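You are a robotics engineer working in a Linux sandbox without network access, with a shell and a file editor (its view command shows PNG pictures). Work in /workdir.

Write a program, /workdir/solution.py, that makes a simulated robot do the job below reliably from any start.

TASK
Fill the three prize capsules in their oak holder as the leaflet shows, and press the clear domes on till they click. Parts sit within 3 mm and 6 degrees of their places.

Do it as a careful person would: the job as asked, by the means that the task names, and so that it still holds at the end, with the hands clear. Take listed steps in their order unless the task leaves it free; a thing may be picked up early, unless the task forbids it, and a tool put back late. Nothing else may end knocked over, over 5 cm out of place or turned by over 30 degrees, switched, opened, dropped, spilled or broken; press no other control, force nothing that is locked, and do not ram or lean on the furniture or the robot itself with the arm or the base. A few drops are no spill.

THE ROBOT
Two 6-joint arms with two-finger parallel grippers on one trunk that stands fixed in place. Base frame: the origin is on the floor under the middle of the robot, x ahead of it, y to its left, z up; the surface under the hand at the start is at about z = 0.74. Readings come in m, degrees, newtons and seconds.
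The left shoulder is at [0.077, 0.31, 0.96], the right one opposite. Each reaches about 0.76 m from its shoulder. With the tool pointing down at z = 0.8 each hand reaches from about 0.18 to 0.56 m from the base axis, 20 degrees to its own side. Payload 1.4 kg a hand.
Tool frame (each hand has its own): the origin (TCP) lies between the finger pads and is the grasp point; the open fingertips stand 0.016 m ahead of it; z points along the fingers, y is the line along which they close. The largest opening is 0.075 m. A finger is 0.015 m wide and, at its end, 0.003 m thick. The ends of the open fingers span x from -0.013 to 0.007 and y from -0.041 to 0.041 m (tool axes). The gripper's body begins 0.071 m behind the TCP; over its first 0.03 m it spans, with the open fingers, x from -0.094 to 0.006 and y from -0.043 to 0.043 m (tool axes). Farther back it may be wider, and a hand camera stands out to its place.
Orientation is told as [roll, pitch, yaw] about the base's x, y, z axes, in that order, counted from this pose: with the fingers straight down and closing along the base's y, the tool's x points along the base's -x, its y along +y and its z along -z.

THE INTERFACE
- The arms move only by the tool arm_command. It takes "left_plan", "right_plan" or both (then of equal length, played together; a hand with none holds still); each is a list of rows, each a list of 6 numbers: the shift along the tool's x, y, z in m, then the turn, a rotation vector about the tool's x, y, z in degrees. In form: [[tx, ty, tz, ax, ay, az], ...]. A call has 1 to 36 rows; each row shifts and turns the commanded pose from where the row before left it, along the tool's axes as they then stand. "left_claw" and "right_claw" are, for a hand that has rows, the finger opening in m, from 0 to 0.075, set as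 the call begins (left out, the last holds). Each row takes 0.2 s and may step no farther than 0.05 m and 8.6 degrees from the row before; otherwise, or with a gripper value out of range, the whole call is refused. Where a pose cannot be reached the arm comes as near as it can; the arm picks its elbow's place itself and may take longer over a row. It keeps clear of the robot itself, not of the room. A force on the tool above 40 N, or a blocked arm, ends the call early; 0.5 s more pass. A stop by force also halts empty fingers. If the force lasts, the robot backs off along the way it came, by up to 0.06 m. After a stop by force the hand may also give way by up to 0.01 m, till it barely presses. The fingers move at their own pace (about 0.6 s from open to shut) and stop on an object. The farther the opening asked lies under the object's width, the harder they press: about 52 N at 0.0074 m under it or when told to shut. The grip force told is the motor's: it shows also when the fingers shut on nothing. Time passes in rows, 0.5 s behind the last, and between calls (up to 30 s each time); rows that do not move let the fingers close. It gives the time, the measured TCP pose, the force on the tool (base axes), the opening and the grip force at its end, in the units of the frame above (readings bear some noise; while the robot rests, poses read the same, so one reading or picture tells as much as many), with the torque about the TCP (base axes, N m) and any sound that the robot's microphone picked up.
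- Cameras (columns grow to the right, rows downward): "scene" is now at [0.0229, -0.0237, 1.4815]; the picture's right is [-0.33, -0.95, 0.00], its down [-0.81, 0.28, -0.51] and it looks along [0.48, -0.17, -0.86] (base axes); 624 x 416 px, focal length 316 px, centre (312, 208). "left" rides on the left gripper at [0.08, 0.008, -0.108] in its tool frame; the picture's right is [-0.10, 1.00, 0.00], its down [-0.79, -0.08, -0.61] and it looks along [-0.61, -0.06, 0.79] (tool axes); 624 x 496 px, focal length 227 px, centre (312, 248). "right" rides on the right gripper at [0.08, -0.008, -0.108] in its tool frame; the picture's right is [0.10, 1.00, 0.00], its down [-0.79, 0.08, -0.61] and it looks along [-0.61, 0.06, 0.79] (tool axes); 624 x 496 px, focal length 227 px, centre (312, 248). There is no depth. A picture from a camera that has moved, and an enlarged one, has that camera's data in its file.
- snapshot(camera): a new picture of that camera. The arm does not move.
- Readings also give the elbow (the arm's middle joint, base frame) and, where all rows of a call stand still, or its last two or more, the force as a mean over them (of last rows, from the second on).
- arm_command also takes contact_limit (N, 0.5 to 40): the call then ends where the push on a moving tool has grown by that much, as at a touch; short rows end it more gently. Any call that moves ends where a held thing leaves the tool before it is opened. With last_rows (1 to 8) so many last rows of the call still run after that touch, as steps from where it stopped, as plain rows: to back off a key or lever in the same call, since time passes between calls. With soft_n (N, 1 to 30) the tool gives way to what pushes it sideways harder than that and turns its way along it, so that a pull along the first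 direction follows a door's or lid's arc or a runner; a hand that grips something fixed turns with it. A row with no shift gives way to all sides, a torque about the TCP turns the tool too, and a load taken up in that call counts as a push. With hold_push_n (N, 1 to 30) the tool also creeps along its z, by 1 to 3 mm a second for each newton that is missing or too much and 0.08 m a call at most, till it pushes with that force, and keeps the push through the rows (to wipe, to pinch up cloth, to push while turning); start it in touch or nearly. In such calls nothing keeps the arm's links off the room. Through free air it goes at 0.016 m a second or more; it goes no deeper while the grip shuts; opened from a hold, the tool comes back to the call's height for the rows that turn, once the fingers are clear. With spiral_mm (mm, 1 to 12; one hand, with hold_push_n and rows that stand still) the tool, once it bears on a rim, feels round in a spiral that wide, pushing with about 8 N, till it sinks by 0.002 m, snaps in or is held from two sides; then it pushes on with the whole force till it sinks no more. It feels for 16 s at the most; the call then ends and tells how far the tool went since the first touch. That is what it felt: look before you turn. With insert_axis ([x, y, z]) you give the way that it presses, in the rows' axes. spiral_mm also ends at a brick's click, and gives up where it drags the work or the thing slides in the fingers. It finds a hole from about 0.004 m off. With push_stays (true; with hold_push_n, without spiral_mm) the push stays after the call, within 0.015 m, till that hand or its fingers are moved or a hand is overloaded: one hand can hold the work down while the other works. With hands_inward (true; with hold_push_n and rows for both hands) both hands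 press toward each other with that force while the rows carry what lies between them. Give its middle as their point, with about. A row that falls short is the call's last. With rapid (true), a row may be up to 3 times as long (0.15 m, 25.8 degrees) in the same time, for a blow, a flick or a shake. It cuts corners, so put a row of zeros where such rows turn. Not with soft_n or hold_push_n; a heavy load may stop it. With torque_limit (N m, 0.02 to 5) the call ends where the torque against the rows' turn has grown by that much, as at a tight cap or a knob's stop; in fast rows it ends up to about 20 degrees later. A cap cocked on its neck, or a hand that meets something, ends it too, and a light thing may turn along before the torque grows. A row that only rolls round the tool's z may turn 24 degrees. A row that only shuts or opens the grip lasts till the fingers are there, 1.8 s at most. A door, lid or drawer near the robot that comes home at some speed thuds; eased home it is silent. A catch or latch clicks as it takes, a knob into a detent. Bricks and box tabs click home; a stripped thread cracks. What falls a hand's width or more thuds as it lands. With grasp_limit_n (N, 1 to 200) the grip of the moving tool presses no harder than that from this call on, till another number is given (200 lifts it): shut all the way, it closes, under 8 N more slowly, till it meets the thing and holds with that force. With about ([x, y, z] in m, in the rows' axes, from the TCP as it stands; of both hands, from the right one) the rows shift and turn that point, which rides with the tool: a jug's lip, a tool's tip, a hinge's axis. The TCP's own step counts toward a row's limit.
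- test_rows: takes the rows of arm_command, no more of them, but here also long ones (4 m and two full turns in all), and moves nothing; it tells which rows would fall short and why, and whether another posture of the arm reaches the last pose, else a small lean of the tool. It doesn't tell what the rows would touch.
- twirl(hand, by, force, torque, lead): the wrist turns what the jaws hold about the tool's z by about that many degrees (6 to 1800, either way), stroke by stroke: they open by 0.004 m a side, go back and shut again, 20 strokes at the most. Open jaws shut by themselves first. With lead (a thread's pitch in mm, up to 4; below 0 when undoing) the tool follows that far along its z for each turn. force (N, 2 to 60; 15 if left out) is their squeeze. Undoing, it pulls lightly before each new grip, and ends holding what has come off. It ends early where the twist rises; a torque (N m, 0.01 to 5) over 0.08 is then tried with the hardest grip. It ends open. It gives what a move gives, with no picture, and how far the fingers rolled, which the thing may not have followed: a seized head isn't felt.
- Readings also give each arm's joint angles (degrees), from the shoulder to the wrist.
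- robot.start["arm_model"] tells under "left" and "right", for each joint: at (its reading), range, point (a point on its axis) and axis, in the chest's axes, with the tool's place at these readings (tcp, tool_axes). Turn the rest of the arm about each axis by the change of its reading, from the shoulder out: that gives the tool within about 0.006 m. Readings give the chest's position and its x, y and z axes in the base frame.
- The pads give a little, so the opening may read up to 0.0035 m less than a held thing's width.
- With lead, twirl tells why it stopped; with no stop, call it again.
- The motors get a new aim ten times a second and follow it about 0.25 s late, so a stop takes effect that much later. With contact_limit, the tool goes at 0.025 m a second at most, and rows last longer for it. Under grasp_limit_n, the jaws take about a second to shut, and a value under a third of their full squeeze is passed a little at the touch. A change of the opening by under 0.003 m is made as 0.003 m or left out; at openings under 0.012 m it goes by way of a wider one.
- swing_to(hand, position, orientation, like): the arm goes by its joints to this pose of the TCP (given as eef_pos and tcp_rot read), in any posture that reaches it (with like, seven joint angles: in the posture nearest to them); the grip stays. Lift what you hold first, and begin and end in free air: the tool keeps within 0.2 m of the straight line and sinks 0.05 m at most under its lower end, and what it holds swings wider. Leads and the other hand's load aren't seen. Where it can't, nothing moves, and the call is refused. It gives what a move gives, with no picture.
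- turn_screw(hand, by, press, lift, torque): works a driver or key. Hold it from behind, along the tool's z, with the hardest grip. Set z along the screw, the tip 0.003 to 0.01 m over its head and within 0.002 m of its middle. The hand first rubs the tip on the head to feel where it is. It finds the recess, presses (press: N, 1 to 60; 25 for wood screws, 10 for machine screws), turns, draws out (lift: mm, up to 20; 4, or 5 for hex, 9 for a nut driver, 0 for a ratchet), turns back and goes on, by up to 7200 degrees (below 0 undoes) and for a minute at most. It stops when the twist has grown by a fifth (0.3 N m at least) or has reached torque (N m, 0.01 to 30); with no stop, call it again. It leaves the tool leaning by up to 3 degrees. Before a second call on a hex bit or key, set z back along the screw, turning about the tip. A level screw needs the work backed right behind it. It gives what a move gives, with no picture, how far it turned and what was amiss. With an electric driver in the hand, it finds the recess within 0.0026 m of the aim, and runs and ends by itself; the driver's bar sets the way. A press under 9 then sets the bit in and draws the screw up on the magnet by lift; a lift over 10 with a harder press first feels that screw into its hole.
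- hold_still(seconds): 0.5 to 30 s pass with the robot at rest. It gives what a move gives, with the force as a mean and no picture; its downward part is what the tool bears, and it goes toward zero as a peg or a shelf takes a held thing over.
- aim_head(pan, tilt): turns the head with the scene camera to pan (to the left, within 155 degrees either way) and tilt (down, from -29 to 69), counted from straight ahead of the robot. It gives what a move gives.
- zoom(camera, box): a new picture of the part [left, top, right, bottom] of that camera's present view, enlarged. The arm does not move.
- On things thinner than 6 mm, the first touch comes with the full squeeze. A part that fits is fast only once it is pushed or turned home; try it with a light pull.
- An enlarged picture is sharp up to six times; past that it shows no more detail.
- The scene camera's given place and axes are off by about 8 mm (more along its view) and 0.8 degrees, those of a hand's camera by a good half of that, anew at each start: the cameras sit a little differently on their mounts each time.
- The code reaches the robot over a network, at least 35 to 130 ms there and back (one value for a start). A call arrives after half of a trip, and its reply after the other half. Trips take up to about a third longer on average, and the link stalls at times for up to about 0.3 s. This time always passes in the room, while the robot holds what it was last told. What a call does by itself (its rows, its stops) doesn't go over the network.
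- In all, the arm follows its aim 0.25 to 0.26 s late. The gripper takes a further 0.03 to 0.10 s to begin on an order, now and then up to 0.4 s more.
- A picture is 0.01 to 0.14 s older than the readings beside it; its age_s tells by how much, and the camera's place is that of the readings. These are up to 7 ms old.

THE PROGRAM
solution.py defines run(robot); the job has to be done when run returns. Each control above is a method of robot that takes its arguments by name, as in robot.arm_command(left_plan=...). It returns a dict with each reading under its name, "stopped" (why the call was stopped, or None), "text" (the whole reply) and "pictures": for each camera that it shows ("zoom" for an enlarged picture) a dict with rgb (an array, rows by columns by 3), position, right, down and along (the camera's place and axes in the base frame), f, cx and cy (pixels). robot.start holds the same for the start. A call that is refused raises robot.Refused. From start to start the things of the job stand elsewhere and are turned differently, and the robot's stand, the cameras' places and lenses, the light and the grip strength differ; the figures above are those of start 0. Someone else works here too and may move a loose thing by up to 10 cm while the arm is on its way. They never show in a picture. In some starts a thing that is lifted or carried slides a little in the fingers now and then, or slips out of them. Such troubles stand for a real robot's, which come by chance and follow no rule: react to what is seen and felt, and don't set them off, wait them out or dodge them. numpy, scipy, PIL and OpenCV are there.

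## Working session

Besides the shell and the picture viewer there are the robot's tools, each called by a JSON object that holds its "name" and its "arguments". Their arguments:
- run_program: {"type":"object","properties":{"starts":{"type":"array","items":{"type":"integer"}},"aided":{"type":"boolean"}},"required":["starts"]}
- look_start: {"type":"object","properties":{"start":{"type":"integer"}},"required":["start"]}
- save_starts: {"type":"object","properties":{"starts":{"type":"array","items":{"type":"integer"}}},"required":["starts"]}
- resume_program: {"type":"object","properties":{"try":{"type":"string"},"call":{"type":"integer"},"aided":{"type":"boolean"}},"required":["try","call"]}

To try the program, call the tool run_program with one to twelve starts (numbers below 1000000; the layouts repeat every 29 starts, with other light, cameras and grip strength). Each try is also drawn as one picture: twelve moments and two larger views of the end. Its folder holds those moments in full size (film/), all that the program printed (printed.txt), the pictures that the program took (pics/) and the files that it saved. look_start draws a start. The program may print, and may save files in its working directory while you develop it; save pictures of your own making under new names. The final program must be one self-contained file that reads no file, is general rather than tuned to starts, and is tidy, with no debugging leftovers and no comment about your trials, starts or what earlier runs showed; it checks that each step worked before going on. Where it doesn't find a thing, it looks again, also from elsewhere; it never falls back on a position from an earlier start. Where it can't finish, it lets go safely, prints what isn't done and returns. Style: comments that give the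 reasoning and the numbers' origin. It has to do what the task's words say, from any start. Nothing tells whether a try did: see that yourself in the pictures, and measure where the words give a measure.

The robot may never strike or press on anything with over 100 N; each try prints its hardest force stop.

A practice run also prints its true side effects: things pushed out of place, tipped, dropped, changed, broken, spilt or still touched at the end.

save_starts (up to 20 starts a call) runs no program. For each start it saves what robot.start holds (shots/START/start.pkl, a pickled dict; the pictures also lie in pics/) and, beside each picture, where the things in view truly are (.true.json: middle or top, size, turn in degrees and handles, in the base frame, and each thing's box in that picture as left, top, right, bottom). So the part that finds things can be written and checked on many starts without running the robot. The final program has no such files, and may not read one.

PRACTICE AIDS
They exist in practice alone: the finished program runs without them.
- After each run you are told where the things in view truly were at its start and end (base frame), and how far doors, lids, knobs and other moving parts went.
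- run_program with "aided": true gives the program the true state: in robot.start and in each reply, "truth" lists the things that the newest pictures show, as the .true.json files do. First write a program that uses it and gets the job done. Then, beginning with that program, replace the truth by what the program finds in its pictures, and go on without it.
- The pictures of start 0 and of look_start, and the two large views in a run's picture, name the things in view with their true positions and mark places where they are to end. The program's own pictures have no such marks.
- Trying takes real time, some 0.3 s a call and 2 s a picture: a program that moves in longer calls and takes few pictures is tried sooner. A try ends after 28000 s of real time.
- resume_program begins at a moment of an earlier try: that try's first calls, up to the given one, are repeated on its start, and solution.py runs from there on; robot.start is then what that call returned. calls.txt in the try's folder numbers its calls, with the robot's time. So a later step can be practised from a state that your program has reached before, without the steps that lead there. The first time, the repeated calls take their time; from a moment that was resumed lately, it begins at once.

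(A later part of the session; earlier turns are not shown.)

```bash
cd /workdir && cat src/g_job.py
```

```text
# ---------------------------------------------------------------- handling

def level(where):
    return upright(where[:3, 3], yaw_of(where))


def sight(view, shape, where, reach, height=1.5, tilt=0.5):
    """Fit a thing that is expected within reach of this pose; height and tilt are in doubt by so much."""
    turns = (-8, 0, 8) if shape in CHARMS.values() else (0,)
    guesses = variants(where, (-1.5 * height, 0, 1.5 * height), turns)
    return hunt(view, shape, guesses, spread(reach / MM, height, tilt, max(turns) + 0.1), reach, 1 * MM)


def in_hand(arm, shape, hold, view):
    """The tool's pose in the axes of the part that it holds, which may have slid since the grasp.

    The fit is made in axes whose y is the fingers' line: flat pads fix the part along that line
    and leave it free to slide and to swivel round it.
    """
    facing = upright([0, 0, 0], heading_of(hold))
    frame = arm.tool @ inverse(hold) @ facing
    view = view.seen_from(frame)
    charm = shape in CHARMS.values()
    guesses = [nudged(guess, [0, 0, 0, 0, pitch * DEG, 0]) for pitch in (-10, 0, 10)
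               for guess in variants(inverse(facing), (-6, -3, 0, 3, 6), (-8, 0, 8) if charm else (0,))]
    sigma = np.r_[np.array([4, 1 if charm else 0.4, 4]) * MM, np.array([1, 6, 8 if charm else 0.1]) * DEG]
    found = hunt(view, shape.lifted if shape is DOME else shape, guesses, sigma, 6 * MM, 1 * MM)
    if found.support < 0.45:
        raise Trouble("the %s isn't in the hand as it should be" % shape.name)
    return inverse(frame @ found.where) @ arm.tool


def in_mouth(view, seat):
    """Pixels all over the mouth of the cup in this hole."""
    return view.project(apply(seat, np.vstack([ring(radius * MM, CUP_HEIGHT) for radius in (5, 9, 12, 15)])))[None]


def check_grip(arm, shape, hold):
    """The pads give, so the opening may read up to 3.5 mm less than the part's width."""
    if not -4.5 * MM < arm.width - width_across(shape, np.array([heading_of(hold)]))[0] < 3 * MM:
        raise Trouble("the fingers are %.0f mm apart, which isn't the %s" % (arm.width / MM, shape.name))


def lower(arm, tool, ready, across, floor=TABLE):
    """Down to the pose, lined up to within across at the height ready above it; False if blocked.

    The fingertips stay above the floor, even if a part that sits high in them has to fall a little.
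    """
    above = shifted(tool, UP * ready)
    tool = shifted(tool, UP * max(floor + 2 * MM - apply(tool, finger(1, arm.width)[0])[:, 2].min(), 0))
    arm.line(above, pace=8 * MM)
    if not arm.settle(above, across, 2 * MM):
        return False
    arm.line(tool, pace=5 * MM)
    return arm.settle(tool, 1.5 * MM, 1.2 * MM)


def release(arm, opening):
    arm.open(opening)
    arm.line(shifted(arm.tool, UP * HOVER), pace=10 * MM)


def dipped(goal, hold, opening):
    """The tool's pose that holds a charm as far below its goal in the cup's mouth as the fingers fit."""
    tool = goal @ hold
    tips = [finger(side, opening)[0] for side in (1, -1)]
    edges = apply(tool, np.vstack([np.linspace(tip[:4], tip[4:], 50).reshape(-1, 3) for tip in tips]))
    too_wide = np.linalg.norm(edges[:, :2] - goal[:2, 3], axis=1) > CUP_MOUTH - 1 * MM
    return shifted(tool, UP * (goal[2, 3] + 1 * MM - edges[too_wide, 2].min()))


# ---------------------------------------------------------------- the job

class Job:
    """Every step looks first and acts on what it sees, so it can be repeated till it is done."""

    TRIES = 7
    DIRECT = 5  # a plan that costs more is worth a stop on the way, to change grip or hands

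    def __init__(self, robot):
        self.robot, self.head = robot, Head(robot)
        self.arms = [Arm(robot, side) for side in ("left", "right")]
        self.fitted, self.misses, self.room = [], [], None

    # ---- looking

    def park(self, but=None):
        for arm in self.arms:
            if arm is not but:
                arm.park()

    def face_holder(self):
        self.park()
        if not any(self.head.aim(pan, tilt) for pan, tilt in ((0, 58), (0, 52), (12, 60), (-12, 60))):
            raise Trouble("the holder doesn't show")
        return True

    def doubted(self):
        """What the head has taken for a part twice over where the hand then saw none."""
        return [miss for miss in self.misses
                if sum(other.shape is miss.shape and apart(other.where, miss.where) < 8 * MM for other in self.misses) > 1]

    def survey(self, near=0.24, far=0.73):
        self.park()
        view = self.head.panorama(near, far)
        self.room = Room(view, self.head.holder, things_in(view, self.head.holder, self.fitted, self.doubted()))

    def loose(self, shape=None):
        return [thing for thing in self.room.things[len(self.fitted):] if thing.shape in GRIPS and shape in (None, thing.shape)]

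    def find(self, shape):
        """The loose parts of this kind; if the head shows none, it looks wider, and then the hands do."""
        self.survey()
        if not self.loose(shape):
            self.survey(0.12, 0.8)
        for arm in self.arms:
            for tool in arm.viewpoints(self.room.holder, 2):
                if not self.loose(shape):
                    self.park(but=arm)
                    arm.sweep(tool, claw=0.075)
                    view = arm.look(apply(arm.camera, [[-2, -2, 1], [2, 2, 1]]))
                    self.room.things = things_in(view, self.room.holder, self.room.things, self.doubted())
        if not self.loose(shape):
            raise Trouble("no %s shows" % shape.name)
        self.park()
        return [self.close_up(thing) for thing in self.loose(shape)]

    def close_up(self, thing):
        """A charm as the head's sharpest picture shows it, with its loop; other parts as they are."""
        shape, where = thing
        if shape not in CHARMS.values():
            return thing
        view = self.head.look(around(shape, where, 20 * MM)).behind(self.room.without(where).pieces())
        guesses = variants(where, yaws=np.arange(0, 360 / shape.folds, 12))
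        where = level(hunt(view, shape, guesses, spread(5, 0.3, 0.3, 15), 5 * MM, 1 * MM).where)
        ways = ways_round(shape, where)
        return Thing(shape, ways[loop_signs(view, shape, ways).argmax()])

    def see_holder(self, arm, load=()):
        """Where the holder is for this arm just now, backlash and all; it also betters the calibration."""
        holder = self.room.holder
        view = arm.look(around(HOLDER, holder, 5 * MM), self.room.pieces()[1:] + list(load), still=True)
        found = hunt(view, HOLDER, variants(holder, (-2, 0, 2)), spread(3, 2, 0.5, 0.7), 4 * MM, 1 * MM)
        if found.support < 0.65:
            return holder
        seen = inverse(view.camera) @ found.where
        arm.learn(view, found, holder)
        return arm.camera @ seen

    # ---- taking and putting

    def reach_for(self, thing, plan):
        """Bring the open hand over the thing; gives where the hand's camera shows it."""
        shape, where = thing
        arm, others = plan.arm, self.room.without(where)
        self.park(but=arm)
        travel(arm, self.room, shifted(where @ plan.hold, UP * HOVER), plan.opening)
        blockers = others.pieces()[int(where[2, 3] > TABLE + 5 * MM):]  # the holder hides nothing that is on it
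        view = arm.look(around(shape, where, 16 * MM), blockers)
        found = sight(view, showing(shape, where), where, 14 * MM)
        if visible_edges(view, shape, where)[-1] < 0.25:
            return where  # what hides it is the holder, and near that the head is right within a millimetre
        if found.support < 0.5:
            self.misses.append(thing)
            raise Trouble("the %s isn't where the head saw it" % shape.name)
        return level(found.where)

    def grip(self, shape, where, plan, force):
        arm = plan.arm
        if not lower(arm, where @ plan.hold, shape.height - GRIPS[shape].tip + 3 * MM, 1.5 * MM):
            raise Trouble("something is in the fingers' way at the %s" % shape.name)
        arm.close(force)
        check_grip(arm, shape, plan.hold)

    def carry(self, thing, plan, put):
        """Take the thing and have it put; if that fails with the thing in hand, it goes back on the table."""
        shape, arm = thing.shape, plan.arm
        self.grip(shape, self.reach_for(thing, plan), plan, GRIPS[shape].force)
        self.room = self.room.without(thing.where)
        try:
            arm.line(shifted(arm.tool, UP * HOVER), pace=10 * MM)
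            put(shape, plan)
        except (Trouble, self.robot.Refused):
            arm.note(self.robot.hold_still(seconds=1))
            if arm.holding:
                spot = upright(free_spot([arm], self.room)[:3, 3])
                facing = arm.chain.azimuth(spot) - heading_of(plan.hold)
                self.set_down(shape, plan._replace(goal=upright(spot[:3, 3], facing)), careful=False)
            raise

    def bring(self, shape, plan, rise=HOVER):
        """Carry the held part to just above its goal; gives the hold as it is now."""
        arm = plan.arm
        load = apply(inverse(plan.hold), shape.points[::7])
        travel(arm, self.room, shifted(plan.goal @ plan.hold, UP * rise), arm.width, load)
        check_grip(arm, shape, plan.hold)
        return self.held(arm, shape, plan.hold)

    def held(self, arm, shape, hold):
        return in_hand(arm, shape, hold, arm.look(around(shape, arm.tool @ inverse(hold), 10 * MM)))

    def set_down(self, shape, plan, careful=True):
        arm = plan.arm
        try:
            hold = self.bring(shape, plan)
        except Trouble:
            if careful:
                raise
            hold = plan.hold
        lower(arm, plan.goal @ hold, 8 * MM, 3 * MM)
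        release(arm, plan.opening)

    def relay(self, thing, goal):
        """The plan that takes the thing to a free spot, and the dearer of the two legs' costs."""
        others = self.room.without(thing.where)
        spot = free_spot(self.arms, others)
        first = best_plan(self.arms, self.room, thing, spot)
        second = best_plan(self.arms, others, Thing(thing.shape, first.goal), goal)
        return first, max(first.cost, second.cost)

    def deliver(self, things, goal, put):
        """Take one of these things to the goal, or else half way; gives whether it got there."""
        plans = [best_plan(self.arms, self.room, thing, goal) for thing in things]
        thing, plan = min(zip(things, plans), key=lambda pair: pair[1].cost)
        if plan.cost > self.DIRECT:
            first, cost = self.relay(thing, goal)
            if cost < plan.cost - 1:
                self.carry(thing, first, self.set_down)
                return False
        if plan.cost > 40:
            raise Trouble("no hand gets at the %s" % thing.shape.name)
        self.carry(thing, plan, put)
        return True

    # ---- step 0: calibration, and parts that the filled holder would shield

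    def calibrate(self, arm):
        self.survey()
        arm.calibrate(self.room)
        return True

    def clear_shielded(self):
        self.survey()
        spot = free_spot(self.arms, self.room)
        for thing in self.loose():
            done = [(CUPS["pink"], 0), (DOME, CUP_SHOULDER)][:1 + (thing.shape is DOME)]
            later = self.room.having(self.room.things + [Thing(shape, shifted(seat, UP * rise))
                                                         for seat in seats(self.room.holder) for shape, rise in done])
            now, then = (best_plan(self.arms, room, thing, spot) for room in (self.room, later))
            if then.cost > max(self.DIRECT, now.cost + 2):
                self.carry(self.close_up(thing), now, self.set_down)
                return False
        return True

    # ---- step 1: the cups

    def fit_cup(self, cup, seat):
        if not self.in_place(cup.seated, seat):
            if not (self.deliver(self.find(cup), seat, self.put_cup) and self.in_place(cup.seated, seat)):
                return False
        self.fitted.append(Thing(cup, seat))
        return True

    def in_place(self, shape, where):
        """Whether the head shows the thing right there; a cup on its hole's rim would look 5 mm off."""
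        self.park()
        view = self.head.look(around(shape, where, 20 * MM))
        found = sight(view, shape, where, 6 * MM, height=0.2)
        coloured = not shape.colour or search(view, shape, found.where, 0, 1 * MM)[0] > 0.35
        return found.support > 0.6 and apart(found.where, where) < 2 * MM and coloured

    def put_cup(self, cup, plan):
        arm, holder = plan.arm, self.room.holder
        hold = self.bring(cup, plan, HOLE_DEPTH + 30 * MM)
        self.see_holder(arm, placed(cup, arm.tool @ inverse(hold)))
        for _ in range(3):
            view = self.look_at_both(arm, cup, hold, plan.goal)
            hold = in_hand(arm, cup, hold, view)
            found = sight(view.behind(view.blockers + self.room.pieces()[1:] + placed(cup, arm.tool @ inverse(hold))),
                          HOLDER, holder, 4 * MM)
            if found.support < 0.5:
                raise Trouble("the %s's hole doesn't show" % cup.name)
            tool = shifted(plan.goal, gap(plan.goal, found.where @ inverse(holder) @ plan.goal)[:3]) @ hold
            if lower(arm, tool, HOLE_DEPTH + 3 * MM, 0.6 * MM, TABLE + HOLDER_HEIGHT):
                return release(arm, plan.opening - 4 * MM)
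            arm.line(shifted(tool, UP * (HOLE_DEPTH + 30 * MM)))
        raise Trouble("the %s doesn't go into its hole" % cup.name)

    def look_at_both(self, arm, shape, hold, goal):
        """One picture of the held part and its goal, so that the arm's errors drop out between them."""
        return arm.look(np.vstack([around(shape, where, 4 * MM) for where in (arm.tool @ inverse(hold), shifted(goal, -UP * 6 * MM))]))

    # ---- step 2: the charms

    def fit_charm(self, charm, seat):
        """Fingers that fit round a charm don't fit into the cup, so it is let go in the mouth.

        It may bounce. Its place is then put right with a fingertip, its turn by turning the cup.
        """
        if not self.filled(charm, seat):
            self.deliver(self.find(charm), shifted(seat, UP * CUP_HEIGHT), self.put_charm)
            return False
        for attempt in range(10):
            # The task allows 3 mm and 6 degrees; about half is kept for what the dome may shift.
            share = 0.5 + 0.03 * attempt
            way, where = self.way_home(self.top_view(seat), charm, seat, range(360 // charm.folds))
            angle = wrap(yaw_of(seat) - yaw_of(where))
            if np.linalg.norm(way) < share * 3 * MM and abs(angle) < share * 6 * DEG:
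                # A charm that leans on the wall may look well placed from one side, but not from two.
                way, where = self.way_home(self.mouth_view(seat), charm, seat, [-angle / DEG])
                if np.linalg.norm(way) < 0.5 * MM + share * 3 * MM:
                    self.fitted.append(Thing(charm, where))
                    return True
            if np.linalg.norm(way) < share * 3 * MM:
                self.turn_cup(seat, angle)
            else:
                self.slide(Thing(charm, where), seat, way)
        return False

    def way_home(self, view, charm, seat, yaws):
        """The level shift from the charm to its place, and its pose. A cup has 1 mm of play in its hole."""
        cup = Thing(self.cup_at(seat), self.see_cup(view, seat))
        where = charm_in(view, charm, cup, yaws)
        return ((cup.where[:3, 3] + seat[:3, 3]) / 2 - where[:3, 3]) * [1, 1, 0], where

    def mouth_view(self, seat):
        self.park()
        return self.head.look(around(CUPS["pink"], seat, 10 * MM))

    def top_view(self, seat):
        """A hand's view into the cup from nearly straight above, squared up by the holder."""
        sight_line = self.arms[0].mount[:3, 3] * [1, 0, 1] + UP * 0.16
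        arm, tool = easiest_pose(self.arms, self.room, seat[:3, 3] + UP * 10 * MM, sight_line, (4, 8, 12, 16), 0.03)
        self.park(but=arm)
        travel(arm, self.room, tool, 0.03)
        arm.rest()
        holder = self.see_holder(arm)
        view = arm.look(around(CUPS["pink"], seat, 8 * MM), still=True)
        view.camera = self.room.holder @ inverse(holder) @ view.camera
        return view

    def filled(self, charm, seat):
        """Seen from the head, a charm fills about a third of the mouth."""
        view = self.mouth_view(seat)
        return sample(view.likeness(charm), in_mouth(view, seat)).mean() > 0.1

    def cup_at(self, seat):
        return next(thing.shape for thing in self.fitted if apart(thing.where, seat) < 5 * MM)

    def see_cup(self, view, goal, load=()):
        """The pose of the cup under the goal, as this view of the hand's has it."""
        seat = upright([*goal[:2, 3], TABLE + SEAT], yaw_of(self.room.holder))
        cup = self.cup_at(seat).seated
        found = sight(view.behind(view.blockers + list(load)), cup, seat, 4 * MM, height=0.7)
        if found.support < 0.5:
            raise Trouble("the %s doesn't show in its hole" % cup.name)
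        return found.where

    def put_charm(self, charm, plan):
        arm = plan.arm
        hold = self.bring(charm, plan, rise=20 * MM)
        self.see_holder(arm, placed(charm, arm.tool @ inverse(hold)))
        hold, goal = self.line_up(charm, plan, hold, 6 * MM)
        opening = arm.width + 3.5 * MM  # the least change that the fingers make
        tool = dipped(goal, hold, opening)
        arm.line(tool, pace=4 * MM)
        if not arm.settle(tool, 0.5 * MM):
            raise Trouble("the %s doesn't go into its cup" % charm.name)
        release(arm, opening)

    def line_up(self, shape, plan, hold, rise):
        """Hold the part this far above its goal on a cup; gives hold and goal as they show from there."""
        arm = plan.arm
        near = shifted(plan.goal @ hold, UP * rise)
        arm.line(near, pace=8 * MM)
        arm.settle(near, 1.5 * MM, 2 * MM)
        view = self.look_at_both(arm, shape, hold, plan.goal)
        hold = in_hand(arm, shape, hold, view)
        cup = self.see_cup(view, plan.goal, [] if shape.clear else placed(shape, arm.tool @ inverse(hold)))
        return hold, upright(cup[:3, 3] + UP * (plan.goal[2, 3] - TABLE - SEAT), yaw_of(plan.goal))

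    def slide(self, charm, seat, way):
        """Shut, and leaning by about 32 degrees, the fingers' wedge has 6 mm of room all round in the mouth."""
        corner, top = np.array([6, 0, 16.5]) * MM, apply(charm.where, UP * charm.shape.height)
        arm, tool = easiest_pose(self.arms, self.room.without(seat), top, corner, (28, 32, 36), 0)
        self.park(but=arm)
        travel(arm, self.room, shifted(tool, UP * 30 * MM), 0)
        cup = self.see_cup(arm.look(around(CUPS["pink"], seat, 8 * MM)), seat)
        if not lower(arm, shifted(tool, cup[:3, 3] - seat[:3, 3] + UP * 2 * MM), 14 * MM, 1 * MM):
            raise Trouble("the fingertips don't get to the %s" % charm.shape.name)
        arm.rub(way)

    def turn_cup(self, seat, angle):
        cup = self.cup_at(seat)
        plan, angle = turning_plan(self.arms, self.room, Thing(cup, seat), angle)
        arm = plan.arm
        where = self.reach_for(Thing(cup, seat), plan)
        self.grip(cup, where, plan, 12)
        hold = inverse(where) @ arm.tool
        for share in np.linspace(0, 1, int(abs(angle) / (12 * DEG)) + 2)[1:]:
            arm.line(where @ upright([0, 0, 0], angle * share) @ hold)
        release(arm, plan.opening)

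    # ---- step 3: the domes

    def fit_dome(self, seat):
        dome = Thing(DOME, shifted(seat, UP * CUP_SHOULDER))
        if not self.covered(seat):
            self.deliver(self.find(DOME), dome.where, self.put_dome)
            return False
        self.survey()
        self.room.things.append(dome)
        plan = best_plan(self.arms, self.room, dome, dome.where)
        arm = plan.arm
        clicks = arm.clicks
        where = self.reach_for(dome, plan)
        self.grip(DOME, shifted(where, UP * 2 * MM), plan, 40)
        try:
            arm.press(where[:3, 3], (6, 12, 16, 19, 22, 25, 28, 32))
        except Trouble:
            if arm.clicks == clicks:
                raise
        release(arm, plan.opening)
        if arm.clicks > clicks:
            self.fitted.append(dome)
        return arm.clicks > clicks

    def covered(self, seat):
        """A dome is milky: it takes the chroma in the mouth from about 0.6 down to 0.1."""
        view = self.mouth_view(seat)
        return np.median(sample(view.chroma, in_mouth(view, seat))) < 0.33

    def put_dome(self, dome, plan):
        """Held, a dome jams on the spigot's edge; let go just above it, it slides on by itself."""
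        arm = plan.arm
        hold = self.bring(dome, plan)
        self.see_holder(arm, placed(dome, arm.tool @ inverse(hold)))
        hold, goal = self.line_up(dome, plan, hold, 14 * MM)
        tool = shifted(goal @ hold, UP * 8.5 * MM)
        arm.line(tool, pace=4 * MM)
        if not arm.settle(tool, 0.4 * MM, 1.2 * MM):
            raise Trouble("the dome doesn't get over its cup")
        release(arm, plan.opening - 4 * MM)

    # ---- all steps

    def steps(self):
        """The steps in the leaflet's order, as (what it brings about, method, arguments)."""
        yield "the holder found", self.face_holder, ()
        for arm in self.arms:
            yield "the %s arm calibrated" % arm.side, self.calibrate, (arm,)
        yield "all parts within reach", self.clear_shielded, ()
        places = list(zip(LEAFLET, seats(self.head.holder)))
        for (colour, _), seat in places:
            yield "the %s cup in its hole" % colour, self.fit_cup, (CUPS[colour], seat)
        for (colour, charm), seat in places:
            yield "the %s in the %s cup" % (charm, colour), self.fit_charm, (CHARMS[charm], seat)
        for (colour, _), seat in places:
            yield "a dome clicked on the %s cup" % colour, self.fit_dome, (seat,)

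    def achieve(self, step, arguments):
        for _ in range(self.TRIES):
            try:
                if step(*arguments):
                    return True
            except (Trouble, self.robot.Refused) as trouble:
                print("Trying again:", trouble)
                self.let_go()
        return False

    def let_go(self):
        """Whatever the fingers are still shut on stands on something, or is gone."""
        for arm in self.arms:
            if arm.holding:
                arm.open(arm.width + 10 * MM)


def run(robot):
    job = Job(robot)
    for aim, step, arguments in job.steps():
        if not job.achieve(step, arguments):
            print("Not done: %s, and what comes after it." % aim)
            break
    else:
        print("Done: three capsules are filled and clicked shut.")
    job.park()
```

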